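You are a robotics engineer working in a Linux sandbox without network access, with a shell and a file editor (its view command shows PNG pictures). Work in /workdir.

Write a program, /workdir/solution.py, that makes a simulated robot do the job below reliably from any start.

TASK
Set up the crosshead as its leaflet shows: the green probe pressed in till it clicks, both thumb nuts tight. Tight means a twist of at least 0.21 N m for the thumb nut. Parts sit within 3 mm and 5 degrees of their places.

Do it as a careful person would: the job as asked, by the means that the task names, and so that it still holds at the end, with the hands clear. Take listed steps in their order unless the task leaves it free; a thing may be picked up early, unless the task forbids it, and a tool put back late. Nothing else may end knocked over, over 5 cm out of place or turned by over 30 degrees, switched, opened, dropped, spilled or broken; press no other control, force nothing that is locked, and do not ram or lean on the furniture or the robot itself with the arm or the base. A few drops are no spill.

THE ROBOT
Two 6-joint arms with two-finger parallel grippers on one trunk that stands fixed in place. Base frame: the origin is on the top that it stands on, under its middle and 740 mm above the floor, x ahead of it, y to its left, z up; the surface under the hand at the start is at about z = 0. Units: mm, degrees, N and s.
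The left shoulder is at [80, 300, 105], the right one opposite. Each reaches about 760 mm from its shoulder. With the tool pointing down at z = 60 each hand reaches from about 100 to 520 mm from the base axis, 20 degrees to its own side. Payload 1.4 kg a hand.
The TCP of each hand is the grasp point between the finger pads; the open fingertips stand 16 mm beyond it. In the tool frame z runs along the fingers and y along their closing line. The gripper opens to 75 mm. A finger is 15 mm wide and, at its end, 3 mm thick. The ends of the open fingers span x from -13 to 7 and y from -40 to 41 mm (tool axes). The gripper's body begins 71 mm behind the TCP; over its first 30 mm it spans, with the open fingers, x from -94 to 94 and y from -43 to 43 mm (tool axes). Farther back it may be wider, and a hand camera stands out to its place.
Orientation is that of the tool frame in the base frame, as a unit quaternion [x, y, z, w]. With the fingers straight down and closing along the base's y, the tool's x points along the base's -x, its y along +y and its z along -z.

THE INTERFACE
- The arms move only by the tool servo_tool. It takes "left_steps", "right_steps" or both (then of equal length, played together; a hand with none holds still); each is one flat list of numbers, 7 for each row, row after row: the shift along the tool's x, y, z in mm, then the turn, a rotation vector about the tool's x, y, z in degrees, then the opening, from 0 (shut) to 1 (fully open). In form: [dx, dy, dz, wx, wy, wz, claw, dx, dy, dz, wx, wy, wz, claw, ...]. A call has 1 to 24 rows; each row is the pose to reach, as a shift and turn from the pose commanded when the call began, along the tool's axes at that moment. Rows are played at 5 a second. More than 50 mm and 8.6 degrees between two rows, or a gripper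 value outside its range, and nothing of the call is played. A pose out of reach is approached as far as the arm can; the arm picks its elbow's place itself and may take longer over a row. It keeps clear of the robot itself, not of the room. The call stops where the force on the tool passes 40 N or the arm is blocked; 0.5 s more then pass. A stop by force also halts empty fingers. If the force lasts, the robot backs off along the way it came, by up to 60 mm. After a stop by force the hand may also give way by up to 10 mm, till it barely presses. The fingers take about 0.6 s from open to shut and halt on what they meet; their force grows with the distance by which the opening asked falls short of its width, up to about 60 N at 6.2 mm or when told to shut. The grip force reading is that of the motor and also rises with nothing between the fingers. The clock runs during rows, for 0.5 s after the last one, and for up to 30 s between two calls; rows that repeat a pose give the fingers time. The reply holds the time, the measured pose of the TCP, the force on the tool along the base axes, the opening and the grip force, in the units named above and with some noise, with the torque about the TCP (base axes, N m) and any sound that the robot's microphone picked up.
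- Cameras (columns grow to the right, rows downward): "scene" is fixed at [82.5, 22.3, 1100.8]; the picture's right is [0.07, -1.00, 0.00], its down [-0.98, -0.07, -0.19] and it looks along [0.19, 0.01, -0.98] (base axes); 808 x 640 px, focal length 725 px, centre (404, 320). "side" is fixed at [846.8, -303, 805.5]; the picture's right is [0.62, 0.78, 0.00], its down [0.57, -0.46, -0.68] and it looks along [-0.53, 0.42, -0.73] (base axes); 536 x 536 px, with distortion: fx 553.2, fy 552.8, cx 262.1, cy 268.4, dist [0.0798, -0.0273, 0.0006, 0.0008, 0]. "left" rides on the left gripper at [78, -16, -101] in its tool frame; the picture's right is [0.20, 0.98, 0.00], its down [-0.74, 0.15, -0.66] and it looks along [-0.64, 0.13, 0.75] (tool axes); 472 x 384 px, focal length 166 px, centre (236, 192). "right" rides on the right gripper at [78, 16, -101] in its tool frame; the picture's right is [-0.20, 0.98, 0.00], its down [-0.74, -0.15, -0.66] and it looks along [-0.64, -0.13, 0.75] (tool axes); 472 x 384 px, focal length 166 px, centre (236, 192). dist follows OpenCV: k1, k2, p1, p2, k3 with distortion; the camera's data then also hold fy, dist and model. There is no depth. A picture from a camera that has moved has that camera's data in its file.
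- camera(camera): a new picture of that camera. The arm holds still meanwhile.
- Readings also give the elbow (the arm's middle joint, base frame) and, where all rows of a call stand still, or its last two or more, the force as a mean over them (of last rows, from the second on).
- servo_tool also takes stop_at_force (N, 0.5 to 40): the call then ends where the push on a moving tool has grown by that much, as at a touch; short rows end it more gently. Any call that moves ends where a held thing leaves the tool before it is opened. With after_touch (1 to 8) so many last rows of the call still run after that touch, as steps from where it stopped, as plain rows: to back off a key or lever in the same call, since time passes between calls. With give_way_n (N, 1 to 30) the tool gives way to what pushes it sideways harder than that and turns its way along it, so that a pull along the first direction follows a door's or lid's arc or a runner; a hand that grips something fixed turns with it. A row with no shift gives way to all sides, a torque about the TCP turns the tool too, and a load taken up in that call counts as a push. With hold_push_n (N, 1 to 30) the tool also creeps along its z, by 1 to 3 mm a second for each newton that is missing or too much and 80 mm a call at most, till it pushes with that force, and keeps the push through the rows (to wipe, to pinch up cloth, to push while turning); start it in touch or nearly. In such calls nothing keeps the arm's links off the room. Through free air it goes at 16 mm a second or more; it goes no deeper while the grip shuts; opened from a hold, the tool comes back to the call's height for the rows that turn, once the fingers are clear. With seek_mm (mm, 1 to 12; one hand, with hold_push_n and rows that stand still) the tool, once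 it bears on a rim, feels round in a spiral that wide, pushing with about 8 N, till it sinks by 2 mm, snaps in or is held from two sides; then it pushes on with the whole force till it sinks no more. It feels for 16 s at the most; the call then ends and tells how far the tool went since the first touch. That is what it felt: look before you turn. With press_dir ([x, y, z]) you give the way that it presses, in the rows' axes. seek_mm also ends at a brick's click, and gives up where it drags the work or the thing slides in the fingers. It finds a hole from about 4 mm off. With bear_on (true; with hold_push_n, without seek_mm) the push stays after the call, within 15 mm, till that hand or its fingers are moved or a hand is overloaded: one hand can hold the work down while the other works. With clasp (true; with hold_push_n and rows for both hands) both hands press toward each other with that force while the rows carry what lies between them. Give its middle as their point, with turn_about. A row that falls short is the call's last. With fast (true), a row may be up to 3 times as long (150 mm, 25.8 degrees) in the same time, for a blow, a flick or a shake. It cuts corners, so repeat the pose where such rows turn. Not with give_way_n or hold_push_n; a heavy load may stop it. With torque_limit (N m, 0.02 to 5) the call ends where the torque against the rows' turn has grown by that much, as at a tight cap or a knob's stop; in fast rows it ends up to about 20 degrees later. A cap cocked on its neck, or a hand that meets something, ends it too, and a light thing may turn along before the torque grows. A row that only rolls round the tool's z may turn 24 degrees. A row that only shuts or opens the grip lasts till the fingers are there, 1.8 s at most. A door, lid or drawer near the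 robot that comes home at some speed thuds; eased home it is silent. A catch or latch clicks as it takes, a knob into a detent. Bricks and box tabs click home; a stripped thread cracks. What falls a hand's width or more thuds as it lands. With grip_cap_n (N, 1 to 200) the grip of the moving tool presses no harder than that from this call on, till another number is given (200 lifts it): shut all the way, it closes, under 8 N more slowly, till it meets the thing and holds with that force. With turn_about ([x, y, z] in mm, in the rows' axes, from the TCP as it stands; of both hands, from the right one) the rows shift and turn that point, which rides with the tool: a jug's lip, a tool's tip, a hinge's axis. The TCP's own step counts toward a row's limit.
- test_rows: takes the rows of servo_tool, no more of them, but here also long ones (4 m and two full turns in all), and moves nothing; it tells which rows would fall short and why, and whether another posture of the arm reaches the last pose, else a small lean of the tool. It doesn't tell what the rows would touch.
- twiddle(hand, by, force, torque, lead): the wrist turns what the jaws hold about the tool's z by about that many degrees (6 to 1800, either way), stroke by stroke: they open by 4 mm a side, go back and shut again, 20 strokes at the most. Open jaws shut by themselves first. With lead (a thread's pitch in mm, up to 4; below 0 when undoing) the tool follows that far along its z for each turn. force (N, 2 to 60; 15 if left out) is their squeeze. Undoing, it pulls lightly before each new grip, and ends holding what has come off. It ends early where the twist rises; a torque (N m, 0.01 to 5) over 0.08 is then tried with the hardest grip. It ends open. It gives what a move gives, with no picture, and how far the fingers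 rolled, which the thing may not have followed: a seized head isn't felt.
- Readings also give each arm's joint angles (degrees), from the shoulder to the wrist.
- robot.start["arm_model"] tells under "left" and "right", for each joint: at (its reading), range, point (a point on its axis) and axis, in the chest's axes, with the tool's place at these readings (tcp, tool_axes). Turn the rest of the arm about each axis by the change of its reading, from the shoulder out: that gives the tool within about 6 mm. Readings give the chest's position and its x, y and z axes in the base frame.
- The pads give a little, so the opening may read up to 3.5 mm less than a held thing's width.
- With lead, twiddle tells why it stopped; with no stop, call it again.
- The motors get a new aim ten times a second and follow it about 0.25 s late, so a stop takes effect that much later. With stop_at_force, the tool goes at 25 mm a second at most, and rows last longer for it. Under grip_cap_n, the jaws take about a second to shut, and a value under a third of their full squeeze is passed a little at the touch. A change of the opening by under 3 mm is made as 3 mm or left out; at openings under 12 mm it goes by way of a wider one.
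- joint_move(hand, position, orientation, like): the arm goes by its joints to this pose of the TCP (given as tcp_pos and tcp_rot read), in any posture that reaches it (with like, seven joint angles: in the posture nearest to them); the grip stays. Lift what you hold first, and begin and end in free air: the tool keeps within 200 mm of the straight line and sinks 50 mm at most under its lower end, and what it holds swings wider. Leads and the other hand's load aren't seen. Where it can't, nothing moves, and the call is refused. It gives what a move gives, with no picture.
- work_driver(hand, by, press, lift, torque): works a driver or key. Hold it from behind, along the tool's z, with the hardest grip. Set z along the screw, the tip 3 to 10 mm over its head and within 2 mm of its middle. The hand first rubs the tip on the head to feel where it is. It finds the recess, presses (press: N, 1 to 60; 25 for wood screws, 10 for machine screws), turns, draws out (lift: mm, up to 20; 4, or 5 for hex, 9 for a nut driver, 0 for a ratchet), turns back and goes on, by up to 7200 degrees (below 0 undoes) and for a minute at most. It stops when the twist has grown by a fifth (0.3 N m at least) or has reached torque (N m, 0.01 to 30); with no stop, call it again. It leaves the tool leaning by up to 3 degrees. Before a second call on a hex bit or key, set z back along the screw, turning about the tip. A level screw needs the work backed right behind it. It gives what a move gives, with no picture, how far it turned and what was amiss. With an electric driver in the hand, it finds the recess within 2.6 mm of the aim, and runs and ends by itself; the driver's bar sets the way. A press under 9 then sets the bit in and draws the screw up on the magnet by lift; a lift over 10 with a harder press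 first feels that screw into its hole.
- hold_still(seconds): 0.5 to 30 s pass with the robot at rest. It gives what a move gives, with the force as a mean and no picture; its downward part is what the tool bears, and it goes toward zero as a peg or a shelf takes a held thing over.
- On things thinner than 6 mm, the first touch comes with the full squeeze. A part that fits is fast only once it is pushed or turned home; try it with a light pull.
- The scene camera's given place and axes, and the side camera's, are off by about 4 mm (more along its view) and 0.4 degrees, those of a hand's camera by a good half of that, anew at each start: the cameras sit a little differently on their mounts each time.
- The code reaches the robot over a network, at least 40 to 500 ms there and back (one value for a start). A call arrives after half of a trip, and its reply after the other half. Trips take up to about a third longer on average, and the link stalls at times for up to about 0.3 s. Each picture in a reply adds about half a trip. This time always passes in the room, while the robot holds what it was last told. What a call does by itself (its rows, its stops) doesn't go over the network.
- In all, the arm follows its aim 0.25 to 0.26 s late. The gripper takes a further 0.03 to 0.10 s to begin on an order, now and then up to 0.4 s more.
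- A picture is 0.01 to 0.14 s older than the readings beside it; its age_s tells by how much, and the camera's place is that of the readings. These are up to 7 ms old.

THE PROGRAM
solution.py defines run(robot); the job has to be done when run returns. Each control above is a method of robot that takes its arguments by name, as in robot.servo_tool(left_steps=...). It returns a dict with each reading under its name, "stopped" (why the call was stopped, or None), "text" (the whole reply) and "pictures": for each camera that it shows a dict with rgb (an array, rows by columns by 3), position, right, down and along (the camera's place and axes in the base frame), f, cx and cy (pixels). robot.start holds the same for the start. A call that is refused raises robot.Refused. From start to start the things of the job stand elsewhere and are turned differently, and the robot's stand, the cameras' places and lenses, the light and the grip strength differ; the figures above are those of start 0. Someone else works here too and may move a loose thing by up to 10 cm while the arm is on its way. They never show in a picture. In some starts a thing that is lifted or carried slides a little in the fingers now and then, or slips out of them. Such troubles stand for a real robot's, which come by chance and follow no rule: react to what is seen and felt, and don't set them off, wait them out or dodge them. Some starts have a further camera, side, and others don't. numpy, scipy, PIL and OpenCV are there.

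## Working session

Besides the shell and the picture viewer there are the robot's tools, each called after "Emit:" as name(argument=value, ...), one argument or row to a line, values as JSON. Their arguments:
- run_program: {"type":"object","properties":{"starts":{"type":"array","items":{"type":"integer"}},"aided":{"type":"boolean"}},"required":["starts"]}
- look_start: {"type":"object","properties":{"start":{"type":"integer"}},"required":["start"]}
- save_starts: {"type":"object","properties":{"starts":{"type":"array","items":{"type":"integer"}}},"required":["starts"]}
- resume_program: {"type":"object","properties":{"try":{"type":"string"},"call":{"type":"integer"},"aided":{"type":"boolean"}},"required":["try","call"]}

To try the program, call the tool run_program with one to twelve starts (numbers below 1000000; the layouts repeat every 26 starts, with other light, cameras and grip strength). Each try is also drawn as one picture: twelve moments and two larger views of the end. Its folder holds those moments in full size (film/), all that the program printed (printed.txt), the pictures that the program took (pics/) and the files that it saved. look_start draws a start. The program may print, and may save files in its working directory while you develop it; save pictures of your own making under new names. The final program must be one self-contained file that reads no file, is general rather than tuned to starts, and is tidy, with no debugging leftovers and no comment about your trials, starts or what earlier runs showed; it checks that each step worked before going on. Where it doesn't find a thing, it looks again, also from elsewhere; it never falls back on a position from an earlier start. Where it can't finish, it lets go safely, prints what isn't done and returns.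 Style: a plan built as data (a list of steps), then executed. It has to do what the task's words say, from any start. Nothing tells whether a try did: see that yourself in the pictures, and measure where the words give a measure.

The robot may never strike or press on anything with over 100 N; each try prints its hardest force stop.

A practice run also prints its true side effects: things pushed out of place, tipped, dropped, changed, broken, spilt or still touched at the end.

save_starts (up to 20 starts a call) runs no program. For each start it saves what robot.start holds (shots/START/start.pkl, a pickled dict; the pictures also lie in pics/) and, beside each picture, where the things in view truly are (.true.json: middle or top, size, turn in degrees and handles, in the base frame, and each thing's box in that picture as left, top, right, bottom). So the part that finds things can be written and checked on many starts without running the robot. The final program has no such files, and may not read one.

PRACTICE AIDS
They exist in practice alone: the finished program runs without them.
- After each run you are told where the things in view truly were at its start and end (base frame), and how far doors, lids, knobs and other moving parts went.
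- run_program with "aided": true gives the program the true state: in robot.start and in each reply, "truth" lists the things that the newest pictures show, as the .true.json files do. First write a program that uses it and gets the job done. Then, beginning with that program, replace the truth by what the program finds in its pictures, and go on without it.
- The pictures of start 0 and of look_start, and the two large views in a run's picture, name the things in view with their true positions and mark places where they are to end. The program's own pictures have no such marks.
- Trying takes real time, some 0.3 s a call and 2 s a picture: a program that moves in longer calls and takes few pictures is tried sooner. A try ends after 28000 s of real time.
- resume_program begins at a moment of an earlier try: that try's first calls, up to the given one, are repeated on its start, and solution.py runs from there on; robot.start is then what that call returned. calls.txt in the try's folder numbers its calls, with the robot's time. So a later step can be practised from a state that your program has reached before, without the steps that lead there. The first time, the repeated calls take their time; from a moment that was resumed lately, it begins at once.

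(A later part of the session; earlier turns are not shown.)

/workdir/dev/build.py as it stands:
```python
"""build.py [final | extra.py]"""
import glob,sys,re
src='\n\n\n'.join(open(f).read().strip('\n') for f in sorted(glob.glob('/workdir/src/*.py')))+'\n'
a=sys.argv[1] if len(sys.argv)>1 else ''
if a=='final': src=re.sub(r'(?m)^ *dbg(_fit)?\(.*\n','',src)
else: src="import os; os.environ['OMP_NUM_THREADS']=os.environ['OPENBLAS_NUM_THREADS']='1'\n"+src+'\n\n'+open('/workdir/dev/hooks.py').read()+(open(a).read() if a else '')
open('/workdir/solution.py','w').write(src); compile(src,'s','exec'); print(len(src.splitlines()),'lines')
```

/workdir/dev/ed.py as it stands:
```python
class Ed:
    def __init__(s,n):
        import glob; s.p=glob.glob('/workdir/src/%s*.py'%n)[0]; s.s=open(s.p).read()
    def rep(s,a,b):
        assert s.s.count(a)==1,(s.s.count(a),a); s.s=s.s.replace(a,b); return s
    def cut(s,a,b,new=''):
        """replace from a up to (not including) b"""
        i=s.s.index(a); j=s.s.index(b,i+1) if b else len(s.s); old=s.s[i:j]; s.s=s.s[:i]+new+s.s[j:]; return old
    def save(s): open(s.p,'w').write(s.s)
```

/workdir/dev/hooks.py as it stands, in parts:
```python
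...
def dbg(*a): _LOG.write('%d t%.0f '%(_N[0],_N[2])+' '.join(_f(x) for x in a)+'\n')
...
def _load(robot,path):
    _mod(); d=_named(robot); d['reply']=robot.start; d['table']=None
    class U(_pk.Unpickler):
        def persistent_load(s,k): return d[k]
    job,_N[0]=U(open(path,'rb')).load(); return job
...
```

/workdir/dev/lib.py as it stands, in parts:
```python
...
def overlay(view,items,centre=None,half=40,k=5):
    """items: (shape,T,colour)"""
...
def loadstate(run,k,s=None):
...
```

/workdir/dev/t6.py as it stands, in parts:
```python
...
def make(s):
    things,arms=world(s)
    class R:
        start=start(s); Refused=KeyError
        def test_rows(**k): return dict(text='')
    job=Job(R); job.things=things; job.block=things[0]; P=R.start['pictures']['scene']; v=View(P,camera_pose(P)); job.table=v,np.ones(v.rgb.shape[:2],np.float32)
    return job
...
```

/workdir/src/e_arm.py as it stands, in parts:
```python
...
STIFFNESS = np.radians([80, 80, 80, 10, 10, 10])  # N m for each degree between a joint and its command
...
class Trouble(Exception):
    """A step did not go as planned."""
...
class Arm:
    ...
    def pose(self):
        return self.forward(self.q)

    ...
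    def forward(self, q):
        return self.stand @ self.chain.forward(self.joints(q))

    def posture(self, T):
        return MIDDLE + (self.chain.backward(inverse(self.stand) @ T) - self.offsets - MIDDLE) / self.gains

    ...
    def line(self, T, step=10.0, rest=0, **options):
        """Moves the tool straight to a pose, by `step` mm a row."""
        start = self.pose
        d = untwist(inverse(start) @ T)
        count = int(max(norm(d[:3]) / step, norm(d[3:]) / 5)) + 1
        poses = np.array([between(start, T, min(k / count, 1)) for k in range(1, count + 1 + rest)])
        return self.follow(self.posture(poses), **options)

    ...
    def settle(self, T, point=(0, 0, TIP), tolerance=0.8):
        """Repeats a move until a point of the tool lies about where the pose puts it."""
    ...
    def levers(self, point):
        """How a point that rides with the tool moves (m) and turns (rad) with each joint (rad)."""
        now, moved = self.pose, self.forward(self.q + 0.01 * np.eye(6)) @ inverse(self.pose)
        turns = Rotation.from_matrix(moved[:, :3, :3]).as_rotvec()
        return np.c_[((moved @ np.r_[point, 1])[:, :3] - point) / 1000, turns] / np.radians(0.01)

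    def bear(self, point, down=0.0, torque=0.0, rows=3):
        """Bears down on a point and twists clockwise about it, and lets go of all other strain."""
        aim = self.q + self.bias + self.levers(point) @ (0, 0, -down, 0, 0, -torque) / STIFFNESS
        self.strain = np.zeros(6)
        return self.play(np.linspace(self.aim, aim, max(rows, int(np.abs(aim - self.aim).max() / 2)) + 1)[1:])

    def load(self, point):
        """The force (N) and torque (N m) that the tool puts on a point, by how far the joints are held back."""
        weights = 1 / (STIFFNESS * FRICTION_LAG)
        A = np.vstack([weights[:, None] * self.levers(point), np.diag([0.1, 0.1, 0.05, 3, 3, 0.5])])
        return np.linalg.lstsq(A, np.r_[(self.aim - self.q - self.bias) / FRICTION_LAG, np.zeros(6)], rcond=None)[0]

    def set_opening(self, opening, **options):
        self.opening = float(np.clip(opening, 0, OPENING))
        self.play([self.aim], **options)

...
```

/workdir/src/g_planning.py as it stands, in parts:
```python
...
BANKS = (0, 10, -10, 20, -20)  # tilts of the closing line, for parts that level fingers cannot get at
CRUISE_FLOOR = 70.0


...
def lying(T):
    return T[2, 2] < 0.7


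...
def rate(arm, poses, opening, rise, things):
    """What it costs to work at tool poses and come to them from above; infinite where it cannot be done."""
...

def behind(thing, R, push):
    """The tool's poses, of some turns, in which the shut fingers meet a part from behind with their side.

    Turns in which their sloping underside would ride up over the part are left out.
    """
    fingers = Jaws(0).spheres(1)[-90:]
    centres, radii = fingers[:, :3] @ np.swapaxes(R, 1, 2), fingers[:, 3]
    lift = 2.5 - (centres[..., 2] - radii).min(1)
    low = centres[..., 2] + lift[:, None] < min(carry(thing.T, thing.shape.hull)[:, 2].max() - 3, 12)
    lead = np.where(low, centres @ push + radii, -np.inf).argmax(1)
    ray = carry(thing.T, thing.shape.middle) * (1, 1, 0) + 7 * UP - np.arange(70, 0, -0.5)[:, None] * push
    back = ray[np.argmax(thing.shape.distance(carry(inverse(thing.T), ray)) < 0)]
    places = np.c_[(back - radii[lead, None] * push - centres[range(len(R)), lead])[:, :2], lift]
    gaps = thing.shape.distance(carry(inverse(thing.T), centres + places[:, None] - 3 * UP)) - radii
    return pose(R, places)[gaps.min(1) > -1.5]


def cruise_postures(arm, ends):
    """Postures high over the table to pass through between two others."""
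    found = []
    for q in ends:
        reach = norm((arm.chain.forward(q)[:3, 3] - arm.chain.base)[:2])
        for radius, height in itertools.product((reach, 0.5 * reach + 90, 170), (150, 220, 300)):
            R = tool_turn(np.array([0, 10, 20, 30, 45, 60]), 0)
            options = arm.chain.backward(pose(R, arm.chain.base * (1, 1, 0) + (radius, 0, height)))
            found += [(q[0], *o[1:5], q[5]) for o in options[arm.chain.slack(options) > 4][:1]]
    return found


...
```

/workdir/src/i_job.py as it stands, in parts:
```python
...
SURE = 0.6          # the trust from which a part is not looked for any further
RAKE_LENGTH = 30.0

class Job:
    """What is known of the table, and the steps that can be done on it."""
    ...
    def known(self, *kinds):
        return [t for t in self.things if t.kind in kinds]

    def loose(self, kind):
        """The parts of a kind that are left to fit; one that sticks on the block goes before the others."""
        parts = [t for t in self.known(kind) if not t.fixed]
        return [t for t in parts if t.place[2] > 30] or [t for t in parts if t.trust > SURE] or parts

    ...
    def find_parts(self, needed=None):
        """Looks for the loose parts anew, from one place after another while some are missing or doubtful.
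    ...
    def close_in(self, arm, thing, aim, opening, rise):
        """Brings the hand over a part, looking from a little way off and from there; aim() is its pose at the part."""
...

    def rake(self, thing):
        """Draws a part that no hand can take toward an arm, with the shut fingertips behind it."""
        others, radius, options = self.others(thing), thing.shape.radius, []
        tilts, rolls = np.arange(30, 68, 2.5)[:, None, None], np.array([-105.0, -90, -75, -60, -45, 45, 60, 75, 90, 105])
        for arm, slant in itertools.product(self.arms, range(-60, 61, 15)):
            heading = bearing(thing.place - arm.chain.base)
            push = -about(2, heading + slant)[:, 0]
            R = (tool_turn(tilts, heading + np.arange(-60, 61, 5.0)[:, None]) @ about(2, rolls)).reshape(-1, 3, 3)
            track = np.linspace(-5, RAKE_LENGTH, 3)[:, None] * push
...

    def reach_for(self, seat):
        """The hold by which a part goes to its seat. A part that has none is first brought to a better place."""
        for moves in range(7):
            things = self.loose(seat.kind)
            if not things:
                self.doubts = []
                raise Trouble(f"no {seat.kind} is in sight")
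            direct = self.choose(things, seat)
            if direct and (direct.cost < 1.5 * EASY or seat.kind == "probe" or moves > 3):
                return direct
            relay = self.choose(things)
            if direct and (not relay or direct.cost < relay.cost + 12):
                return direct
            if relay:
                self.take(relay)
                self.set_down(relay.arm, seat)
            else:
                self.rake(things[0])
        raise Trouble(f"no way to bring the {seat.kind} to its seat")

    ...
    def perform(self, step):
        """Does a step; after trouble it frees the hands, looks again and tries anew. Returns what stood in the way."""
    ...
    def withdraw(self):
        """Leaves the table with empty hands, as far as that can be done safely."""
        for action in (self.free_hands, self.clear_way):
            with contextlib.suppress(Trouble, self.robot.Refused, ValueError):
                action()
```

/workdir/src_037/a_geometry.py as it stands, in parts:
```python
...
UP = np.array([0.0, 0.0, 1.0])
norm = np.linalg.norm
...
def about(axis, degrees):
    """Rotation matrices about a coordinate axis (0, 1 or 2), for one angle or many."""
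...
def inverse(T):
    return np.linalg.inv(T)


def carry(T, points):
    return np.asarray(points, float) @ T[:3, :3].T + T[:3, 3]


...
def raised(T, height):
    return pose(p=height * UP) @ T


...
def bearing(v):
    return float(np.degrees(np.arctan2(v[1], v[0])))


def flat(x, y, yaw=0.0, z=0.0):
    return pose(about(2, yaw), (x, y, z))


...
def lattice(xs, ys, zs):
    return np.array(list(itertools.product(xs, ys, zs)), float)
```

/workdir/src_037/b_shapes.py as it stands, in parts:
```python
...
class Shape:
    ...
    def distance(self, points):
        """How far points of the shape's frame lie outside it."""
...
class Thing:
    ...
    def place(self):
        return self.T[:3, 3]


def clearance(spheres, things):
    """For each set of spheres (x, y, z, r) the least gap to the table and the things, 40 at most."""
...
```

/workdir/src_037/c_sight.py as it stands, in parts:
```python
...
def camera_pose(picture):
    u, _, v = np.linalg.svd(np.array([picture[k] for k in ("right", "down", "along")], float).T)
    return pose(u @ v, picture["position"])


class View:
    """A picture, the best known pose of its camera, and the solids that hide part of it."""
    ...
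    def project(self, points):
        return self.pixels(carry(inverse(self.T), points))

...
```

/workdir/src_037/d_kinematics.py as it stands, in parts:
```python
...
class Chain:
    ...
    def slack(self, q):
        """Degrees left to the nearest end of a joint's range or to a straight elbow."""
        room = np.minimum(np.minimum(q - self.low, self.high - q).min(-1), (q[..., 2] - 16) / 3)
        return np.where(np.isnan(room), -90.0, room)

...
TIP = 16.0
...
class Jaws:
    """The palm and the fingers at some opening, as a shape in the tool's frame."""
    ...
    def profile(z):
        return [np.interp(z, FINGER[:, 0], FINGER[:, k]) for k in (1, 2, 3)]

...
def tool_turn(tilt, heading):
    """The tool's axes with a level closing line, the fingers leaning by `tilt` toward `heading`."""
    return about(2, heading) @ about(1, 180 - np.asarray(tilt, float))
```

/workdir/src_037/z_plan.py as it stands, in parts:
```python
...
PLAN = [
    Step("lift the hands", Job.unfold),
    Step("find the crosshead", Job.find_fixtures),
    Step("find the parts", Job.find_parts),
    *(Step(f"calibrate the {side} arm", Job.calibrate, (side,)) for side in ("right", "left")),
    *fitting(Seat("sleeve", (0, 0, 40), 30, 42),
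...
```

```bash
cd /workdir/dev; cat > /tmp/e.py <<'E'
from ed import Ed
e=Ed('g_')
e.cut('def behind(','def cruise_postures(','''def hooks(R):
    """For turns of the tool: the lowest corner of the shut fingers' end, and how steeply they rise from it."""
    z = np.arange(TIP, -45, -1.0)
    back, front, thickness = Jaws.profile(z)
    edges = np.stack([np.c_[x, side * thickness, z] for x in (back, front) for side in (1, -1)], 1).reshape(-1, 3)
    edges = edges @ np.swapaxes(R, 1, 2)
    lowest = edges[range(len(R)), edges[:, :4, 2].argmin(1)]
    edges = edges - lowest[:, None]
    return lowest, np.degrees(np.arctan2(8, (norm(edges[..., :2], axis=-1) * (edges[..., 2] < 8)).max(1)))


''')
e.save()
e=Ed('e_')
e.rep('''    def load(self, point):''','''    def drag(self, poses, down):
        """Moves the tool through poses while the fingertips bear down."""
        bias = self.bias
        try:
            for T in poses:
                self.bias = bias - down * self.levers(carry(self.pose, TIP * UP))[:, 2] / STIFFNESS
                self.line(T, 2, rest=2, free=False)
                dbg("dragged", self.pose[:3, 3] - T[:3, 3])
        finally:
            self.bias = bias
        self.bear(self.pose[:3, 3])

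    def load(self, point):''')
e.save()
e=Ed('i_')
e.cut('''    def rake(self, thing):''','''    def reach_for(''','''    def raking(self, thing):
        """The arm, and its tool's poses in a part's frame, that draw the part along by its bore or from behind."""
        others, radius, options = self.others(thing), thing.shape.radius, []
        bore = max((b[4] for b in thing.shape.bores if not lying(thing.T)), default=0)
        middle = carry(thing.T, thing.shape.middle) * (1, 1, 0)
        turns = lattice(np.arange(30, 68, 2.5), range(-40, 41, 5), range(-105, 106, 15))
        for arm, slant in itertools.product(self.arms, (0, 15, -15, 30, -30)):
            heading = bearing(middle - arm.chain.base)
            R, pull = tool_turn(turns[:, 0], heading + turns[:, 1]) @ about(2, turns[:, 2]), -about(2, heading + slant)[:, 0]
            track = middle + np.linspace(0, RAKE_LENGTH + bore, 3)[:, None] * pull
            lowest, slope = hooks(R)
            tools = pose(R, (track + (thing.shape.height * UP if bore else 5 * UP - (radius + 5) * pull))[:, None] - lowest)
            costs = rate(arm, tools, 0, 14, others) + np.maximum(32 - slope, 0) / 2
            able = np.isfinite(costs).any(0)
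            if able.any() and clearance(np.c_[track + (radius + 1) * UP, [radius] * 3], others) > 0:
                apart = 3 - np.einsum("aij,bij->ab", R[able], R[able])
                before, after = costs[[0, 2], None][..., able] + np.where(apart < 0.1, 60 * apart, np.inf)
                totals = before.min(1) + costs[1, able] + after.min(1)
                best = totals.argmin()
                way = tools[:, able][range(3), (before[best].argmin(), best, after[best].argmin())]
                options.append((totals[best] + abs(slant) / 5, arm, inverse(thing.T) @ way))
                dbg("option", arm.side, slant, totals[best], *turns[able][[before[best].argmin(), best, after[best].argmin()]], slope[able][best])
        cost, arm, way = min(options, key=lambda o: o[0], default=(np.inf,) * 3)
        if np.isinf(cost):
            self.doubts.append(thing)
            raise Trouble(f"the {thing.kind} is out of reach")
        dbg("rake", arm.side, cost, *(thing.T @ way)[:, :3, 2], (thing.T @ way)[0, :3, 1], [o[0] for o in options])
        return arm, way

    def rake(self, thing):
        """Draws a part that no hand can take toward an arm with the shut fingertips."""
        arm, way = self.raking(thing)
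        rise = max(carry(thing.T, thing.shape.hull)[:, 2].max() - carry(thing.T @ way[0], TIP * UP)[2], 0) + 14
        self.close_in(arm, thing, lambda: thing.T @ way[0], 20, rise)
        arm.set_opening(0, grip_cap_n=10)
        arm.settle(raised(thing.T @ way[0], rise - 8), tolerance=1)
        arm.line(raised(thing.T @ way[0], -3), 2, free=False)
        arm.drag(thing.T @ way, 5)
        arm.withdraw(rise + 10)
        self.find_parts(thing.kind)

''')
e.save()
E
PYTHONPATH=. python /tmp/e.py; cat > /tmp/t.py <<'E'
import sys; sys.path.insert(0,'/workdir/dev')
import t6, lib
from t6 import *
def show(*a):
    if a[0] in('option',): print('  ',*[np.round(x,1) if isinstance(x,(float,np.ndarray)) else x for x in a][:9])
lib.dbg=show
for s,kind in ((6,'nut'),(19,'nut'),(14,'plate')):
    job=make(s)
    t=max(job.known(kind),key=lambda t:t.place[0])
    print(s,kind,t.place,bearing(t.T[:,0]),[norm((t.place-a.chain.base)[:2]).round() for a in job.arms]); t0=time.time()
    try: job.raking(t)
    except Trouble as e: print(e)
    print(time.time()-t0)
E
python /tmp/t.py
```

```text
6 nut [ 759. -179.    0.] -142.0 [np.float64(847.0), np.float64(709.0)]
   option right 0 24.5 [52.5 -5.  60. ] [ 47.5 -10.   60. ] [ 45. -15.  60.] 28.3
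   option right 15 26.0 [52.5 -5.  60. ] [ 47.5 -10.   60. ] [ 45. -15.  60.] 28.3
   option right 30 26.8 [52.5 -5.  60. ] [ 50. -15.  60.] [ 45. -20.  60.] 25.1
13.72375750541687
19 nut [682.  22.   0.] -31.0 [np.float64(681.0), np.float64(700.0)]
   option left 0 inf [37.5 15.  90. ] [37.5 15.  90. ] [40. 20. 90.] 25.7
   option left 15 inf [37.5 15.  90. ] [37.5 15.  90. ] [45. 20. 90.] 25.7
   option left -15 inf [40. 15. 75.] [40. 15. 75.] [47.5 20.  75. ] 22.2
   option left 30 inf [40. 10. 75.] [40. 10. 75.] [45. 15. 75.] 22.2
   option left -30 inf [42.5 20.  90. ] [42.5 20.  90. ] [52.5 25.  90. ] 16.1
   option right 0 18.5 [ 52.5 -10.   45. ] [ 50. -10.  45.] [ 45. -10.  45.] 26.7
   option right 15 18.6 [ 55. -15.  30.] [ 52.5 -15.   30. ] [ 47.5 -15.   30. ] 26.6
   option right -15 18.6 [52.5 -5.  60. ] [47.5 -5.  60. ] [47.5 -5.  60. ] 28.3
   option right 30 18.3 [ 55. -10.  30.] [ 52.5 -10.   30. ] [ 50. -10.  30.] 26.6
   option right -30 19.0 [52.5 -5.  60. ] [47.5 -5.  60. ] [47.5 -5.  60. ] 28.3
33.91466045379639
14 plate [ 188. -228.    0.] -141.0 [np.float64(543.0), np.float64(147.0)]
   option left 0 3.3 [ 47.5   0.  -15. ] [ 47.5   0.  -15. ] [ 47.5   0.  -15. ] 35.4
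   option left 15 3.3 [ 47.5   0.  -15. ] [ 47.5   0.  -15. ] [ 47.5   0.  -15. ] 35.4
   option left -15 3.5 [ 47.5   0.  -15. ] [ 45.   0. -15.] [ 45.   0. -15.] 36.2
   option left 30 3.4 [ 47.5   0.  -15. ] [ 47.5   0.  -15. ] [ 47.5   0.  -15. ] 35.4
   option left -30 3.6 [ 45.   0. -30.] [ 45.   0. -30.] [ 45.   0. -30.] 33.3
   option right 15 inf [ 30. -40. -15.] [ 30. -40. -15.] [ 30. -40. -15.] 33.5
   option right -15 inf [ 30. -40. -15.] [ 30. -40. -15.] [ 30. -40. -15.] 33.5
   option right 30 inf [ 30. -40. -15.] [ 30. -40. -15.] [ 30. -40. -15.] 33.5
   option right -30 inf [ 30. -40. -15.] [ 30. -40. -15.] [ 30. -40. -15.] 33.5
53.1851282119751
```

```bash
cd /workdir/dev; cat > /tmp/e.py <<'E'
from ed import Ed
e=Ed('i_')
e.rep('turns = lattice(np.arange(30, 68, 2.5), range(-40, 41, 5), range(-105, 106, 15))','turns = lattice(np.arange(35, 63, 2.5), np.arange(-30, 31, 7.5), range(-90, 91, 15))')
e.rep('''            heading = bearing(middle - arm.chain.base)
''','''            if any(cost < 30 and known is arm for cost, known, _ in options):
                continue
            heading = bearing(middle - arm.chain.base)
''')
e.save()
E
PYTHONPATH=. python /tmp/e.py; python /tmp/t.py; cat > e6.py <<'E'
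def devrun(robot):
    job=_load(robot,'/workdir/runs/037_start110/state_21.pkl'); job.handled=set()
    for a in job.arms: a.eye=np.array([78,16*(1 if a.side=='right' else -1),-101.])
    a=job.arms[1]; p=robot.camera(camera=a.side)['pictures'][a.side]; a.eye=carry(inverse(a.chain.forward(a.q)),p['position']); dbg('eye',a.eye)
    job.take=lambda h: (dbg('would take',h.cost),1/0)
    dbg(job.perform(PLAN[21]))
E
cd ..; python dev/build.py dev/e6.py; sed -n 518,524p runs/037_start110/calls.txt | cut -c1-100
```

```text
6 nut [ 759. -179.    0.] -142.0 [np.float64(847.0), np.float64(709.0)]
   option right 0 25.2 [52.5 -7.5 60. ] [ 47.5 -15.   60. ] [ 45. -15.  60.] 28.3
1.1513876914978027
19 nut [682.  22.   0.] -31.0 [np.float64(681.0), np.float64(700.0)]
   option left 0 inf [37.5  7.5 75. ] [37.5  7.5 75. ] [45. 15. 75.] 23.3
   option left 15 inf [37.5 15.  90. ] [37.5 15.  90. ] [45.  22.5 90. ] 25.7
   option left -15 inf [40. 15. 75.] [40. 15. 75.] [47.5 22.5 75. ] 22.2
   option left 30 inf [40.   7.5 75. ] [40.   7.5 75. ] [45. 15. 75.] 22.2
   option left -30 inf [42.5 22.5 90. ] [42.5 22.5 90. ] [50. 30. 90.] 16.1
   option right 0 18.1 [50.  -7.5 60. ] [47.5 -7.5 60. ] [47.5 -7.5 60. ] 28.3
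7.001194477081299
14 plate [ 188. -228.    0.] -141.0 [np.float64(543.0), np.float64(147.0)]
   option left 0 3.3 [ 47.5   0.  -15. ] [ 47.5   0.  -15. ] [ 47.5   0.  -15. ] 35.4
   option right 15 inf [ 35. -30.   0.] [ 35. -30.   0.] [ 35. -30.   0.] 34.0
   option right -15 inf [ 35. -30.   0.] [ 35. -30.   0.] [ 35. -30.   0.] 34.0
   option right 30 inf [ 35. -30.   0.] [ 35. -30.   0.] [ 35. -30.   0.] 34.0
   option right -30 inf [ 35. -30.   0.] [ 35. -30.   0.] [ 35. -30.   0.] 34.0
8.498183012008667
2169 lines
518 782.8 s servo_tool
519 784.3 s servo_tool
520 784.5 s camera
521 791.0 s servo_tool
522 791.3 s camera
523 794.3 s servo_tool
524 797.0 s servo_tool
```

Emit:
resume_program(
  try="037_start110",
  call=519,
  aided=true,
)

```text
start 110: the program ran to its end; ended at 785 s after 1 calls; force stops 0; side effects: none; picture: runs/038_start110/film.png
truly, at the start (base frame, mm): flow sleeve middle [278.0, -59.0, 20.0], turned 22.0 degrees; brass guider middle [164.0, -105.0, 22.0], turned -130.0 degrees; melt ring middle [413.0, -1.0, 8.0], turned 141.0 degrees; die carrier middle [379.0, 172.0, 11.0], turned 48.0 degrees; nosed die middle [346.0, 58.0, 13.0], turned 62.0 degrees; clamp plate middle [259.0, -361.0, 5.0], turned 22.0 degrees; thrust collar middle [386.0, -341.0, 5.0], turned -93.0 degrees; thrust collar middle [497.0, -43.0, 5.0], turned -73.0 degrees; cartridge heater middle [462.0, -250.0, 29.0], turned -135.0 degrees; cartridge heater middle [487.0, -122.0, 29.0], turned -105.0 degrees; cartridge heater middle [660.0, -359.0, 29.0], turned -143.0 degrees; cartridge heater middle [386.0, -406.0, 29.0], turned 83.0 degrees; thumb nut middle [759.0, -179.0, 7.0], turned -142.0 degrees; thumb nut middle [719.0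, -416.0, 7.0], turned 29.0 degrees; heat probe middle [548.0, -166.0, 45.0], turned -45.0 degrees; tooling clipboard middle [244.0, 392.0, 6.0], turned -38.0 degrees
truly, at the end (base frame, mm): flow sleeve middle [353.0, -177.0, 60.0], turned -73.0 degrees; brass guider middle [353.0, -177.0, 90.0], turned 126.0 degrees; melt ring middle [353.0, -177.0, 88.0], turned 75.0 degrees; die carrier middle [352.0, -177.0, 101.0], turned 12.0 degrees; nosed die middle [352.0, -177.0, 117.0], turned -1.0 degrees; clamp plate middle [353.0, -176.0, 126.0], turned -45.0 degrees; thrust collar middle [324.0, -147.0, 136.0], turned -58.0 degrees; thrust collar middle [383.0, -207.0, 136.0], turned -68.0 degrees; cartridge heater middle [410.0, -177.0, 61.0], turned -120.0 degrees; cartridge heater middle [297.0, -177.0, 61.0], turned -50.0 degrees; cartridge heater middle [354.0, -233.0, 61.0], turned -89.0 degrees; cartridge heater middle [354.0, -120.0, 61.0], turned 168.0 degrees; thumb nut middle [759.0, -179.0, 7.0], turned -142.0 degrees; thumb nut middle [324.0, -147.0, 148.0], turned 112.0 degrees; heat probe middle [324.0, -206.0, 69.0], turned -11.0 degrees; crosshead leaflet middle [631.0, 45.0, 133.0], turned -47.0 degrees
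 _dump(job,[i for i,x in enumerate(PLAN) if x is step][0]); return _perform(job,step)
    ~~~~~^^^^^^^^^^^^^^^^^^^^^^^^^^^^^^^^^^^^^^^^^^^^^^^^^^^^
  File "solution.py", line 2143, in _dump
    P(open('state_%s.pkl'%name,'wb')).dump((job,_N[0])); dbg('STATE',name,'call',_N[0])
    ~~~~~~~~~~~~~~~~~~~~~~~~~~~~~~~~~~~~~~^^^^^^^^^^^^^
AttributeError: Can't get local object 'devrun.<locals>.<lambda>'
```

```bash
cd /workdir; sed -i "s/    job.take=lambda h: (dbg('would take',h.cost),1\/0)/    Job.take=lambda s,h: (dbg('would take',h.cost),1\/0)/" dev/e6.py; cat dev/e6.py; python dev/build.py dev/e6.py
```

```text
def devrun(robot):
    job=_load(robot,'/workdir/runs/037_start110/state_21.pkl'); job.handled=set()
    for a in job.arms: a.eye=np.array([78,16*(1 if a.side=='right' else -1),-101.])
    a=job.arms[1]; p=robot.camera(camera=a.side)['pictures'][a.side]; a.eye=carry(inverse(a.chain.forward(a.q)),p['position']); dbg('eye',a.eye)
    Job.take=lambda s,h: (dbg('would take',h.cost),1/0)
    dbg(job.perform(PLAN[21]))
2169 lines
```

Emit:
resume_program(
  try="037_start110",
  call=519,
  aided=true,
)

```text
start 110: the program ran to its end; ended at 1761 s after 434 calls; force stops 0; side effects: none; picture: runs/039_start110/film.png
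truly, at the start (base frame, mm): flow sleeve middle [278.0, -59.0, 20.0], turned 22.0 degrees; brass guider middle [164.0, -105.0, 22.0], turned -130.0 degrees; melt ring middle [413.0, -1.0, 8.0], turned 141.0 degrees; die carrier middle [379.0, 172.0, 11.0], turned 48.0 degrees; nosed die middle [346.0, 58.0, 13.0], turned 62.0 degrees; clamp plate middle [259.0, -361.0, 5.0], turned 22.0 degrees; thrust collar middle [386.0, -341.0, 5.0], turned -93.0 degrees; thrust collar middle [497.0, -43.0, 5.0], turned -73.0 degrees; cartridge heater middle [462.0, -250.0, 29.0], turned -135.0 degrees; cartridge heater middle [487.0, -122.0, 29.0], turned -105.0 degrees; cartridge heater middle [660.0, -359.0, 29.0], turned -143.0 degrees; cartridge heater middle [386.0, -406.0, 29.0], turned 83.0 degrees; thumb nut middle [759.0, -179.0, 7.0], turned -142.0 degrees; thumb nut middle [719.0, -416.0, 7.0], turned 29.0 degrees; heat probe middle [548.0, -166.0, 45.0], turned -45.0 degrees; tooling clipboard middle [244.0, 392.0, 6.0], turned -38.0 degrees
truly, at the end (base frame, mm): flow sleeve middle [353.0, -177.0, 60.0], turned -73.0 degrees; melt ring middle [353.0, -177.0, 88.0], turned 75.0 degrees; die carrier middle [352.0, -177.0, 101.0], turned 12.0 degrees; nosed die middle [352.0, -177.0, 117.0], turned -1.0 degrees; clamp plate middle [353.0, -176.0, 126.0], turned -45.0 degrees; thrust collar middle [383.0, -207.0, 136.0], turned -68.0 degrees; cartridge heater middle [410.0, -177.0, 61.0], turned -120.0 degrees; cartridge heater middle [297.0, -177.0, 61.0], turned -50.0 degrees; cartridge heater middle [354.0, -233.0, 61.0], turned -89.0 degrees; cartridge heater middle [354.0, -120.0, 61.0], turned 168.0 degrees; thumb nut middle [743.0, -180.0, 14.0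], turned -76.0 degrees; thumb nut middle [324.0, -147.0, 148.0], turned 112.0 degrees; heat probe middle [324.0, -206.0, 69.0], turned -11.0 degrees
```

```bash
cd /workdir; grep -E "eye|unsteady| rake |dragged|TRUTH thumb|sighted nut|TROUBLE|would" runs/039_start110/log.txt | cut -c1-140 | sed -n 1,40p
```

```text
521 t0 TRUTH thumb nut [ 759. -179.    7.] 0
521 t0 TRUTH thumb nut [ 324. -147.  148.] 0
521 t0 eye [  78.87   17.57 -100.27]
521 t0 rake right 24.40 [ 0.82  0.03 -0.57] [ 0.76 -0.07 -0.64] [ 0.73 -0.07 -0.68] [0.48 0.52 0.71] [24.40]
523 t791 sighted nut [ 760.39 -181.91   -3.95] [ 755.84 -179.85   -0.01] 0.74
531 t804 dragged [-1.9   0.04 -5.09]
532 t807 dragged [ 0.9   1.63 -5.28]
533 t810 dragged [ -1.09  -2.03 -16.57]
539 t825 rake right 23.92 [ 0.82  0.03 -0.57] [ 0.76 -0.07 -0.64] [ 0.73 -0.07 -0.68] [0.48 0.52 0.71] [23.92]
543 t839 sighted nut [ 751.67 -173.6     2.12] [ 754.18 -174.61    0.  ] 0.73
548 t850 dragged [-1.33  0.38 -5.01]
549 t853 dragged [ -9.05   1.67 -16.92]
550 t856 dragged [  0.07   2.19 -16.91]
556 t870 TRUTH thumb nut [ 742. -181.   14.] 90
587 t935 unsteady [ 2.6   0.29 -0.06]
589 t937 unsteady [ 2.48  0.28 -0.15]
591 t938 unsteady [ 2.48  0.28 -0.15]
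592 t940 TROUBLE the nut is out of reach
628 t1042 rake right 16.83 [ 0.82 -0.07 -0.57] [ 0.76 -0.07 -0.64] [ 0.73 -0.07 -0.68] [0.36 0.84 0.41] [16.83]
631 t1052 unsteady [ 2.42 -0.07  0.83]
633 t1054 TROUBLE the nut is not where it was seen
670 t1134 unsteady [2.52 0.2  0.07]
672 t1135 unsteady [2.66 0.11 0.05]
674 t1137 unsteady [2.66 0.01 0.05]
675 t1139 TROUBLE no nut is in sight
712 t1214 TROUBLE the nut is out of reach
748 t1309 unsteady [2.66 0.47 0.04]
750 t1310 rake right 25.05 [ 0.79  0.04 -0.61] [ 0.73 -0.06 -0.68] [ 0.7  -0.06 -0.71] [0.5  0.52 0.69] [25.05]
752 t1318 unsteady [ 2.18 -0.8   1.22]
754 t1320 sighted nut [ 747.26 -185.     -3.3 ] [ 743.62 -183.08   -0.01] 0.47
756 t1323 TROUBLE the nut is not where it was seen
794 t1404 TROUBLE no nut is in sight
830 t1480 unsteady [2.51 0.05 0.48]
832 t1481 unsteady [2.6  0.15 0.28]
834 t1483 unsteady [2.57 0.13 0.29]
835 t1484 TROUBLE the nut is out of reach
871 t1590 unsteady [2.59 0.5  0.19]
873 t1591 unsteady [2.6  0.45 0.25]
875 t1593 unsteady [2.54 0.45 0.25]
876 t1594 rake right 18.57 [ 0.82 -0.07 -0.57] [ 0.77 -0.17 -0.61] [ 0.75 -0.17 -0.64] [0.36 0.84 0.41] [18.57]
```

```bash
cd /workdir/dev; cat > /tmp/t.py <<'E'
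import sys; sys.path.insert(0,'/workdir/dev')
import t6, lib
from t6 import *
zs=np.arange(16,-45,-1.0); b,f,t=Jaws.profile(zs)
for s,kind,side,back in ((6,'nut',1,0),(6,'nut',1,25),(19,'nut',1,0)):
  job=make(s); arm=job.arms[side]
  thing=max(job.known(kind),key=lambda t:t.place[0]); others=job.others(thing)
  heading = bearing(thing.place - arm.chain.base); place=thing.place-back*about(2,heading)[:,0]
  G=lattice(np.arange(35,76,2.5),np.arange(-45,46,7.5),np.arange(-90,91,10.))
  R=tool_turn(G[:,0],heading+G[:,1])@about(2,G[:,2])
  for op in (0,75):
    edge=np.stack([np.c_[x,sg*(op/2+k*t),zs] for x in (b,f) for sg in (1,-1) for k in (0,1)],1).reshape(-1,3)
    P=edge@np.swapaxes(R,1,2); low=P[range(len(R)),P[:,:8,2].argmin(1)]; Q=P-low[:,None]
    for slant in (0,30,-30):
      pull=-about(2,heading+slant)[:,0]
      k=np.where(Q[...,2]<6,Q@pull,-1).argmax(1); cross=Q[range(len(R)),k]; slope=np.degrees(np.arctan2(6,cross@pull))
      tools=pose(R,place-17*pull+8*UP-low-cross*(1,1,0))
      c=rate(arm,tools,op,10,others); i=np.nonzero(np.isfinite(c))[0]; i=i[np.argsort(-slope[i])]
      print(s,back,op,slant,len(i),[(*G[k].tolist(),round(slope[k]),round(c[k])) for k in i[:3]])
E
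python /tmp/t.py
```

```text
6 0 0 0 0 []
6 0 0 30 0 []
6 0 0 -30 3 [(57.5, 30.0, -70.0, 23, 17), (60.0, 30.0, -70.0, 23, 12), (62.5, 37.5, -70.0, 22, 15)]
6 0 75 0 0 []
6 0 75 30 0 []
6 0 75 -30 0 []
6 25 0 0 15 [(50.0, 30.0, -80.0, 24, 14), (52.5, -7.5, 70.0, 23, 12), (52.5, 0.0, 70.0, 22, 12)]
6 25 0 30 6 [(52.5, 0.0, 70.0, 25, 13), (55.0, 7.5, 70.0, 21, 12), (57.5, 7.5, 70.0, 18, 11)]
6 25 0 -30 27 [(57.5, 0.0, 30.0, 28, 12), (50.0, -7.5, 70.0, 26, 13), (55.0, -7.5, 40.0, 26, 10)]
6 25 75 0 1 [(62.5, 0.0, 90.0, 11, 11)]
6 25 75 30 0 []
6 25 75 -30 16 [(57.5, 22.5, -70.0, 25, 6), (60.0, 30.0, -70.0, 23, 5), (62.5, 37.5, -70.0, 22, 9)]
19 0 0 0 23 [(55.0, 30.0, -80.0, 22, 9), (57.5, 30.0, -70.0, 19, 18), (57.5, 30.0, -80.0, 18, 14)]
19 0 0 30 3 [(57.5, 37.5, -80.0, 16, 14), (60.0, 37.5, -80.0, 13, 14), (60.0, 15.0, 90.0, 12, 15)]
19 0 0 -30 53 [(52.5, 15.0, -70.0, 28, 5), (52.5, 22.5, -70.0, 26, 7), (55.0, 22.5, -70.0, 25, 4)]
19 0 75 0 0 []
19 0 75 30 0 []
19 0 75 -30 3 [(60.0, 15.0, -80.0, 16, 14), (62.5, 22.5, -80.0, 14, 9), (70.0, 30.0, -80.0, 11, 12)]
```

```bash
cd /workdir/dev; cat > /tmp/e.py <<'E'
from ed import Ed
e=Ed('g_')
e.cut('def hooks(','def cruise_postures(','''def hooks(R, pull):
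    """For turns of the tool: the point of the shut fingers that meets a part's top edge, and their slope there."""
    z = np.arange(TIP, -45, -1.0)
    back, front, thickness = Jaws.profile(z)
    edges = np.stack([np.c_[x, side * thickness, z] for x in (back, front) for side in (1, -1)], 1).reshape(-1, 3)
    edges, each = edges @ np.swapaxes(R, 1, 2), range(len(R))
    lowest = edges[each, edges[:, :4, 2].argmin(1)]
    points = edges[each, np.where(edges[..., 2] < lowest[:, 2:] + HOOK, edges @ pull, -np.inf).argmax(1)]
    return np.c_[points[:, :2], lowest[:, 2] + HOOK], np.degrees(np.arctan2(HOOK, (points - lowest) @ pull))


''')
e.rep('CRUISE_FLOOR = 70.0','CRUISE_FLOOR = 70.0\nHOOK = 6.0  # how deep the fingertips reach behind a part that they draw along')
e.save()
e=Ed('i_')
e.cut('''    def raking(self, thing):''','''            costs = rate(arm, tools, 0, 14''','''    def raking(self, thing):
        """The arm, and its tool's poses in a part's frame, that draw the part along from behind."""
        others, radius, options = self.others(thing), thing.shape.radius, []
        middle = carry(thing.T, thing.shape.middle) * (1, 1, 0)
        edge = middle + min(carry(thing.T, thing.shape.hull)[:, 2].max(), 14) * UP
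        turns = lattice(np.arange(35, 66, 2.5), np.arange(-37.5, 38, 7.5), range(-90, 91, 10))
        for arm, slant in itertools.product(self.arms, (0, 30, -30, 45, -45)):
            heading = bearing(middle - arm.chain.base)
            R, pull = tool_turn(turns[:, 0], heading + turns[:, 1]) @ about(2, turns[:, 2]), -about(2, heading + slant)[:, 0]
            ray = middle + 7 * UP - np.arange(70.0)[:, None] * pull
            behind = np.nonzero(thing.shape.distance(carry(inverse(thing.T), ray)) < 2.5)[0].max()
            track, (points, slope) = np.linspace(0, RAKE_LENGTH, 3)[:, None] * pull, hooks(R, pull)
            R, points, slope = R[slope > 16], points[slope > 16], slope[slope > 16]
            tools = pose(R, (edge + track - behind * pull)[:, None] - points)
''')
e.rep('rate(arm, tools, 0, 14, others)','rate(arm, tools, 0, 12, others)')
e.rep('np.c_[track + (radius + 1) * UP','np.c_[middle + track + (radius + 1) * UP')
e.rep('*turns[able][[before[best].argmin(), best, after[best].argmin()]], ','')
e.rep('''        rise = max(carry(thing.T, thing.shape.hull)[:, 2].max() - carry(thing.T @ way[0], TIP * UP)[2], 0) + 14
''','''        rise = max(carry(thing.T, thing.shape.hull)[:, 2].max(), 14)
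''')
e.rep('''rise - 8), tolerance=1)
        arm.line(raised(thing.T @ way[0], -3), 2, free=False)
        arm.drag(thing.T @ way, 5)''','''rise - 3), tolerance=1)
        arm.drag(thing.T @ way, RAKE_FORCE)''')
e.rep('RAKE_LENGTH = 30.0','RAKE_LENGTH, RAKE_FORCE = 30.0, 3.0')
e.save()
E
PYTHONPATH=. python /tmp/e.py; cat > /tmp/t.py <<'E'
import sys; sys.path.insert(0,'/workdir/dev')
import t6, lib
from t6 import *
def show(*a):
    if a[0] in('option',) and np.isfinite(a[3]): print('  ',*[np.round(x,1) if isinstance(x,(float,np.ndarray)) else x for x in a][:9])
lib.dbg=show
for s,kind in ((6,'nut'),(19,'nut'),(14,'plate')):
    job=make(s)
    t=max(job.known(kind),key=lambda t:t.place[0])
    print(s,kind); t0=time.time()
    try: job.raking(t)
    except Trouble as e: print(e)
    print(time.time()-t0)
E
python /tmp/t.py; cat > e6.py <<'E'
def devrun(robot):
    global RAKE_FORCE
    job=_load(robot,'/workdir/runs/037_start110/state_21.pkl'); job.handled=set()
    for a in job.arms: a.eye=np.array([78.87,17.57*(1 if a.side=='right' else -1),-100.27])
    nut=job.loose('nut')[0]
    def after(s,k):
        a=s.arms[1]; t=[t for t in robot.camera(camera='right')['truth'] if 'nut' in t['name'] and t['centre'][0]>500]
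        dbg('NOW',RAKE_FORCE,[(x['centre'],x['tilt']) for x in t])
        if t: nut.T=flat(t[0]['centre'][0]-3,t[0]['centre'][1])
    Job.find_parts=after
    for RAKE_FORCE in (2.,3.5,1.,2.):
        job.rake(nut)
E
cd ..; python dev/build.py dev/e6.py
```

```text
6 nut
the nut is out of reach
2.117720127105713
19 nut
   option right 0 30.2 20.6
   option right 30 40.2 28.3
   option right -30 17.5 34.9
   option right 45 21.0 28.1
   option right -45 10.7 31.7
10.024599313735962
14 plate
   option left 0 4.3 32.3
   option left 30 3.7 36.9
   option left -30 6.9 34.5
   option left 45 3.7 41.6
   option left -45 11.9 31.9
   option right 0 7.9 37.5
   option right 30 5.1 40.9
   option right -30 20.5 59.8
   option right 45 14.0 40.0
   option right -45 30.5 67.2
44.18151807785034
2175 lines
```

```bash
cd /workdir/dev; cat > /tmp/t2.py <<'E'
import sys; sys.path.insert(0,'/workdir/dev')
import t6, lib
from t6 import *
job=loadstate('037_start110',21,6); arm=job.arms[1]; thing=job.loose('nut')[0]; others=job.others(thing)
print(thing.place,[(t.kind,t.place.round(),round(bearing(t.T[:,0]))) for t in others if t.kind in('rack','leaflet')],arm.chain.low,arm.chain.high)
heading = bearing(thing.place - arm.chain.base)
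G=lattice(np.arange(40,70,2.5),np.arange(-45,46,5),np.arange(-90,91,10.))
R=tool_turn(G[:,0],heading+G[:,1])@about(2,G[:,2])
for lib.HOOK in (6,4):
  for slant in (-45,-30,0,30,45):
    pull=-about(2,heading+slant)[:,0]; pts,slope=hooks(R,pull)
    for d in (0,15,30):
      tools=pose(R,thing.place+14*UP+(d-17)*pull-pts); ok=slope>12
      c=np.full(len(R),np.inf); c[ok]=rate(arm,tools[ok],0,10,others); i=np.nonzero(np.isfinite(c))[0]; i=i[np.argsort(-slope[i])]
      print(lib.HOOK,slant,d,len(i),[(*G[k].tolist(),round(slope[k]),round(c[k])) for k in i[:2]])
E
python /tmp/t2.py
```

```text
[ 756.61 -181.37    0.  ] [('rack', array([ 606., -234.,    0.]), 44), ('leaflet', array([560., -19.,   0.]), 42)] [-148.  -88.    2.  -88.    2. -118.] [173. 118. 175.  88. 178. 118.]
6 -45 0 7 [(60.0, 30.0, -70.0, 22, 9), (62.5, 35.0, -70.0, 21, 13)]
6 -45 15 8 [(57.5, 35.0, -70.0, 21, 13), (60.0, 35.0, -70.0, 21, 11)]
6 -45 30 24 [(52.5, -5.0, 70.0, 29, 12), (57.5, 0.0, 50.0, 29, 13)]
6 -30 0 2 [(60.0, 30.0, -70.0, 23, 12), (62.5, 30.0, -80.0, 14, 13)]
6 -30 15 8 [(57.5, 35.0, -70.0, 23, 14), (60.0, 35.0, -70.0, 22, 11)]
6 -30 30 42 [(57.5, 0.0, 40.0, 25, 13), (52.5, -5.0, 70.0, 25, 8)]
6 0 0 0 []
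6 0 15 1 [(55.0, 30.0, -80.0, 22, 16)]
6 0 30 51 [(50.0, 30.0, -80.0, 24, 14), (47.5, 20.0, -90.0, 23, 15)]
6 30 0 0 []
6 30 15 0 []
6 30 30 35 [(52.5, -10.0, 70.0, 28, 11), (52.5, -5.0, 70.0, 26, 12)]
6 45 0 0 []
6 45 15 3 [(52.5, 0.0, 70.0, 28, 12), (52.5, -5.0, 70.0, 26, 12)]
6 45 30 47 [(50.0, -15.0, 60.0, 35, 10), (52.5, -15.0, 60.0, 35, 9)]
4 -45 0 7 [(57.5, 30.0, -70.0, 20, 12), (60.0, 30.0, -70.0, 20, 11)]
4 -45 15 31 [(55.0, -5.0, 70.0, 27, 10), (60.0, 0.0, 50.0, 25, 11)]
4 -45 30 78 [(57.5, 5.0, 30.0, 42, 13), (55.0, -5.0, 20.0, 38, 14)]
4 -30 0 8 [(60.0, 30.0, -70.0, 24, 10), (62.5, 35.0, -70.0, 22, 10)]
4 -30 15 27 [(55.0, -5.0, 70.0, 23, 11), (57.5, 35.0, -70.0, 22, 13)]
4 -30 30 78 [(57.5, 5.0, 30.0, 31, 11), (57.5, 0.0, 30.0, 29, 9)]
4 0 0 0 []
4 0 15 20 [(55.0, 30.0, -80.0, 22, 9), (55.0, -5.0, 70.0, 20, 12)]
4 0 30 85 [(50.0, -15.0, 70.0, 26, 9), (50.0, -10.0, 70.0, 25, 6)]
4 30 0 0 []
4 30 15 16 [(55.0, -5.0, 70.0, 24, 11), (57.5, -5.0, 70.0, 20, 10)]
4 30 30 72 [(47.5, -10.0, 70.0, 32, 6), (50.0, -10.0, 70.0, 31, 9)]
4 45 0 0 []
4 45 15 16 [(52.5, -5.0, 70.0, 29, 7), (55.0, -5.0, 70.0, 28, 8)]
4 45 30 68 [(52.5, -15.0, 60.0, 36, 11), (55.0, -15.0, 50.0, 34, 11)]
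```

```bash
cd /workdir/dev; cat > /tmp/e.py <<'E'
from ed import Ed
e=Ed('g_')
e.rep('HOOK = 6.0','HOOK = 5.0')
e.save()
e=Ed('i_')
e.cut('''        turns = lattice(np.arange(35, 66''','''        cost, arm, way = min(options, key=lambda o: o[0], default''','''        turns = lattice(np.arange(35, 66, 2.5), range(-40, 41, 5), range(-90, 91, 10))
        for arm, slant in itertools.product(self.arms, (0, 30, -30, 45, -45)):
            heading = bearing(middle - arm.chain.base)
            R, pull = tool_turn(turns[:, 0], heading + turns[:, 1]) @ about(2, turns[:, 2]), -about(2, heading + slant)[:, 0]
            behind = np.nonzero(thing.shape.distance(carry(inverse(thing.T), middle + 7 * UP - np.c_[:70] * pull)) < 2.5)[0].max()
            track, (points, slope) = np.linspace(0, RAKE_LENGTH, 3)[:, None] * pull, hooks(R, pull)
            tools = pose(R, (edge + track - behind * pull)[:, None] - points)
            able = np.nonzero((slope > 16) & (arm.chain.slack(arm.posture(tools[2])) > 2))[0]
            able = able[::len(able) // 700 + 1]
            if len(able) and clearance(np.c_[middle + track + (radius + 1) * UP, [radius] * 3], others) > 0:
                costs = rate(arm, tools[:, able], 0, 10, others) + np.maximum(32 - slope[able], 0) / 2
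                apart = 3 - np.einsum("aij,bij->ab", R[able], R[able])
                before, after = costs[[0, 2], None] + np.where(apart < 0.1, 60 * apart, np.inf)
                totals = before.min(1) + costs[1] + after.min(1)
                best = totals.argmin()
                way = tools[range(3), able[[before[best].argmin(), best, after[best].argmin()]]]
                options.append(((totals[best] + 20) / np.cos(np.radians(slant)), arm, inverse(thing.T) @ way))
                dbg("option", arm.side, slant, totals[best], slope[able][best])
''')
e.rep('RAKE_LENGTH, RAKE_FORCE = 30.0, 3.0','RAKE_LENGTH, RAKE_FORCE = 26.0, 3.0')
e.save()
E
PYTHONPATH=. python /tmp/e.py; python /tmp/t.py; cd ..; python dev/build.py dev/e6.py
```

```text
6 nut
the nut is out of reach
1.6655168533325195
19 nut
   option right 0 32.3 20.4
   option right 30 36.5 23.4
   option right -30 17.3 26.9
   option right 45 22.0 29.8
   option right -45 12.9 31.4
4.97944712638855
14 plate
   option left 0 4.4 34.2
   option left 30 3.7 33.6
   option left -30 6.5 32.0
   option left 45 3.7 42.6
   option left -45 13.5 32.6
   option right 0 6.8 37.1
   option right 30 5.3 37.8
   option right -30 18.9 60.2
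   option right 45 11.8 40.1
   option right -45 28.2 67.9
10.260303974151611
2174 lines
```

```bash
cd /workdir/dev; sed -i 's/(slope > 16)/(slope > 8)/' ../src/i_job.py; python /tmp/t.py | head -8; cd ..; python dev/build.py dev/e6.py; cat > /tmp/v.py <<'E'
import sys; sys.path.insert(0,'/workdir/dev')
from lib import *
def pic(fn):
    P=json.load(open(fn+'.json')); P['rgb']=cv2.imread(fn+'.png')[:,:,::-1].copy(); return P
ims=[]
for fn in sorted(glob.glob('/workdir/runs/037_start110/pics/*scene.png'))[1:2]+sorted(glob.glob('/workdir/runs/039_start110/pics/*right.png'))[1:2]:
    P=pic(fn[:-4]); v=View(P,camera_pose(P))
    ims.append(overlay(v,[],centre=v.project(np.array([690,-200,15.])),half=110,k=2.2))
cv2.imwrite('/workdir/tmp/a.png',np.hstack(ims))
E
python /tmp/v.py
```

```text
6 nut
the nut is out of reach
2.182382345199585
19 nut
   option right 0 29.7 21.7
   option right 30 34.6 21.9
   option right -30 17.3 26.9
   option right 45 22.6 29.8
2174 lines
```

View /workdir/tmp/a.png

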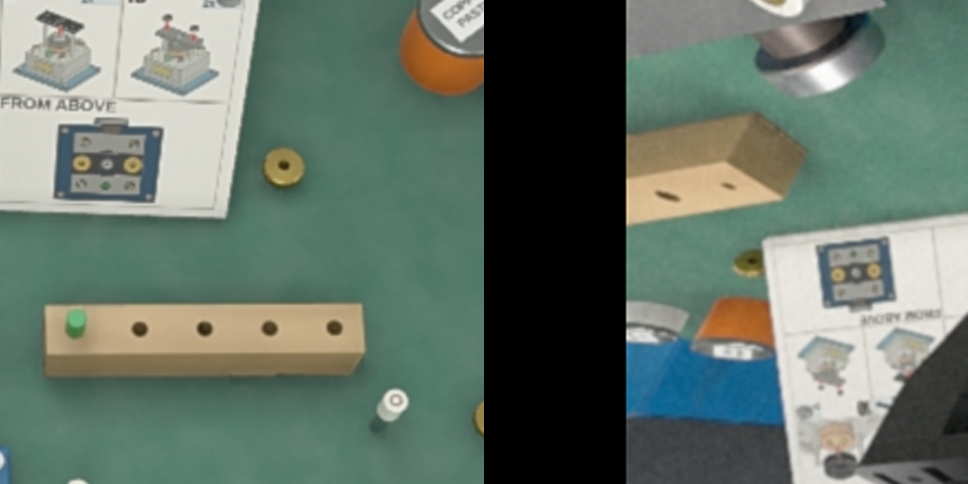

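```bash
cd /workdir/dev; cat > /tmp/t2.py <<'E'
import sys; sys.path.insert(0,'/workdir/dev')
import t6, lib
from t6 import *
job=make(6); arm=job.arms[1]; thing=max(job.known('nut'),key=lambda t:t.place[0]); others=job.others(thing)
print(thing.place,[(t.kind,t.place.round(),round(bearing(t.T[:,0]))) for t in others if t.kind in('rack','leaflet')],arm.chain.low,arm.chain.high)
others=[t for t in others if t.fixed]
heading = bearing(thing.place - arm.chain.base)
G=lattice(np.arange(40,70,2.5),np.arange(-45,46,5),np.arange(-120,121,10.))
R=tool_turn(G[:,0],heading+G[:,1])@about(2,G[:,2])
for lib.HOOK in (5,3):
  for slant in (-45,-30,0,30,45,60):
    pull=-about(2,heading+slant)[:,0]; pts,slope=hooks(R,pull); out=[]
    for d in (0,13,26):
      tools=pose(R,thing.place+14*UP+(d-17)*pull-pts); ok=slope>8
      c=np.full(len(R),np.inf); c[ok]=rate(arm,tools[ok],0,10,others); i=np.nonzero(np.isfinite(c))[0]; i=i[np.argsort(-slope[i])]
      out+=[len(i),[(*G[k].tolist(),round(slope[k])) for k in i[:1]]]
    print(lib.HOOK,slant,*out,clearance(np.r_[thing.place+26*pull+16*UP,15][None],others).round())
E
python /tmp/t2.py
```

```text
[ 759. -179.    0.] [('rack', array([ 610., -228.,    0.]), 45), ('leaflet', array([563., -27.,   0.]), 42)] [-148.  -88.    2.  -88.    2. -118.] [173. 118. 175.  88. 178. 118.]
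5 -45 29 [(57.5, 30.0, -70.0, 21)] 63 [(57.5, 5.0, 30.0, 41)] 128 [(55.0, -5.0, 20.0, 37)] 1.0
5 -30 21 [(57.5, 30.0, -70.0, 24)] 62 [(60.0, 0.0, 40.0, 22)] 142 [(57.5, 5.0, 30.0, 30)] 1.0
5 0 4 [(62.5, 35.0, -80.0, 13)] 60 [(55.0, 30.0, -80.0, 22)] 154 [(47.5, 25.0, -80.0, 28)] 1.0
5 30 8 [(55.0, 0.0, 80.0, 22)] 72 [(55.0, -20.0, 70.0, 27)] 151 [(47.5, -10.0, 70.0, 33)] 1.0
5 45 30 [(55.0, -5.0, 70.0, 27)] 97 [(52.5, -15.0, 60.0, 34)] 163 [(55.0, -25.0, 60.0, 41)] 1.0
5 60 65 [(50.0, 10.0, -110.0, 28)] 121 [(57.5, -15.0, 60.0, 43)] 167 [(57.5, -35.0, 60.0, 90)] 1.0
3 -45 77 [(62.5, 40.0, -70.0, 60)] 126 [(62.5, 45.0, -70.0, 80)] 212 [(57.5, 45.0, -70.0, 83)] 1.0
3 -30 59 [(60.0, 35.0, -70.0, 31)] 119 [(60.0, 40.0, -70.0, 36)] 206 [(57.5, 45.0, -70.0, 46)] 1.0
3 0 47 [(57.5, 30.0, -80.0, 19)] 115 [(50.0, 25.0, -80.0, 26)] 193 [(47.5, -20.0, 70.0, 29)] 1.0
3 30 68 [(55.0, 0.0, 80.0, 22)] 128 [(52.5, -20.0, 70.0, 33)] 179 [(55.0, -35.0, 70.0, 40)] 1.0
3 45 101 [(55.0, -5.0, 70.0, 30)] 145 [(55.0, -25.0, 70.0, 45)] 164 [(55.0, -35.0, 70.0, 61)] 1.0
3 60 132 [(60.0, -20.0, 70.0, 52)] 155 [(50.0, 0.0, -110.0, 90)] 169 [(47.5, 0.0, -110.0, 90)] 1.0
```

```bash
cd /workdir; sed -i 's/(slope > 8)/(slope > 12)/' src/i_job.py; python dev/build.py dev/e6.py
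```

```text
2174 lines
```

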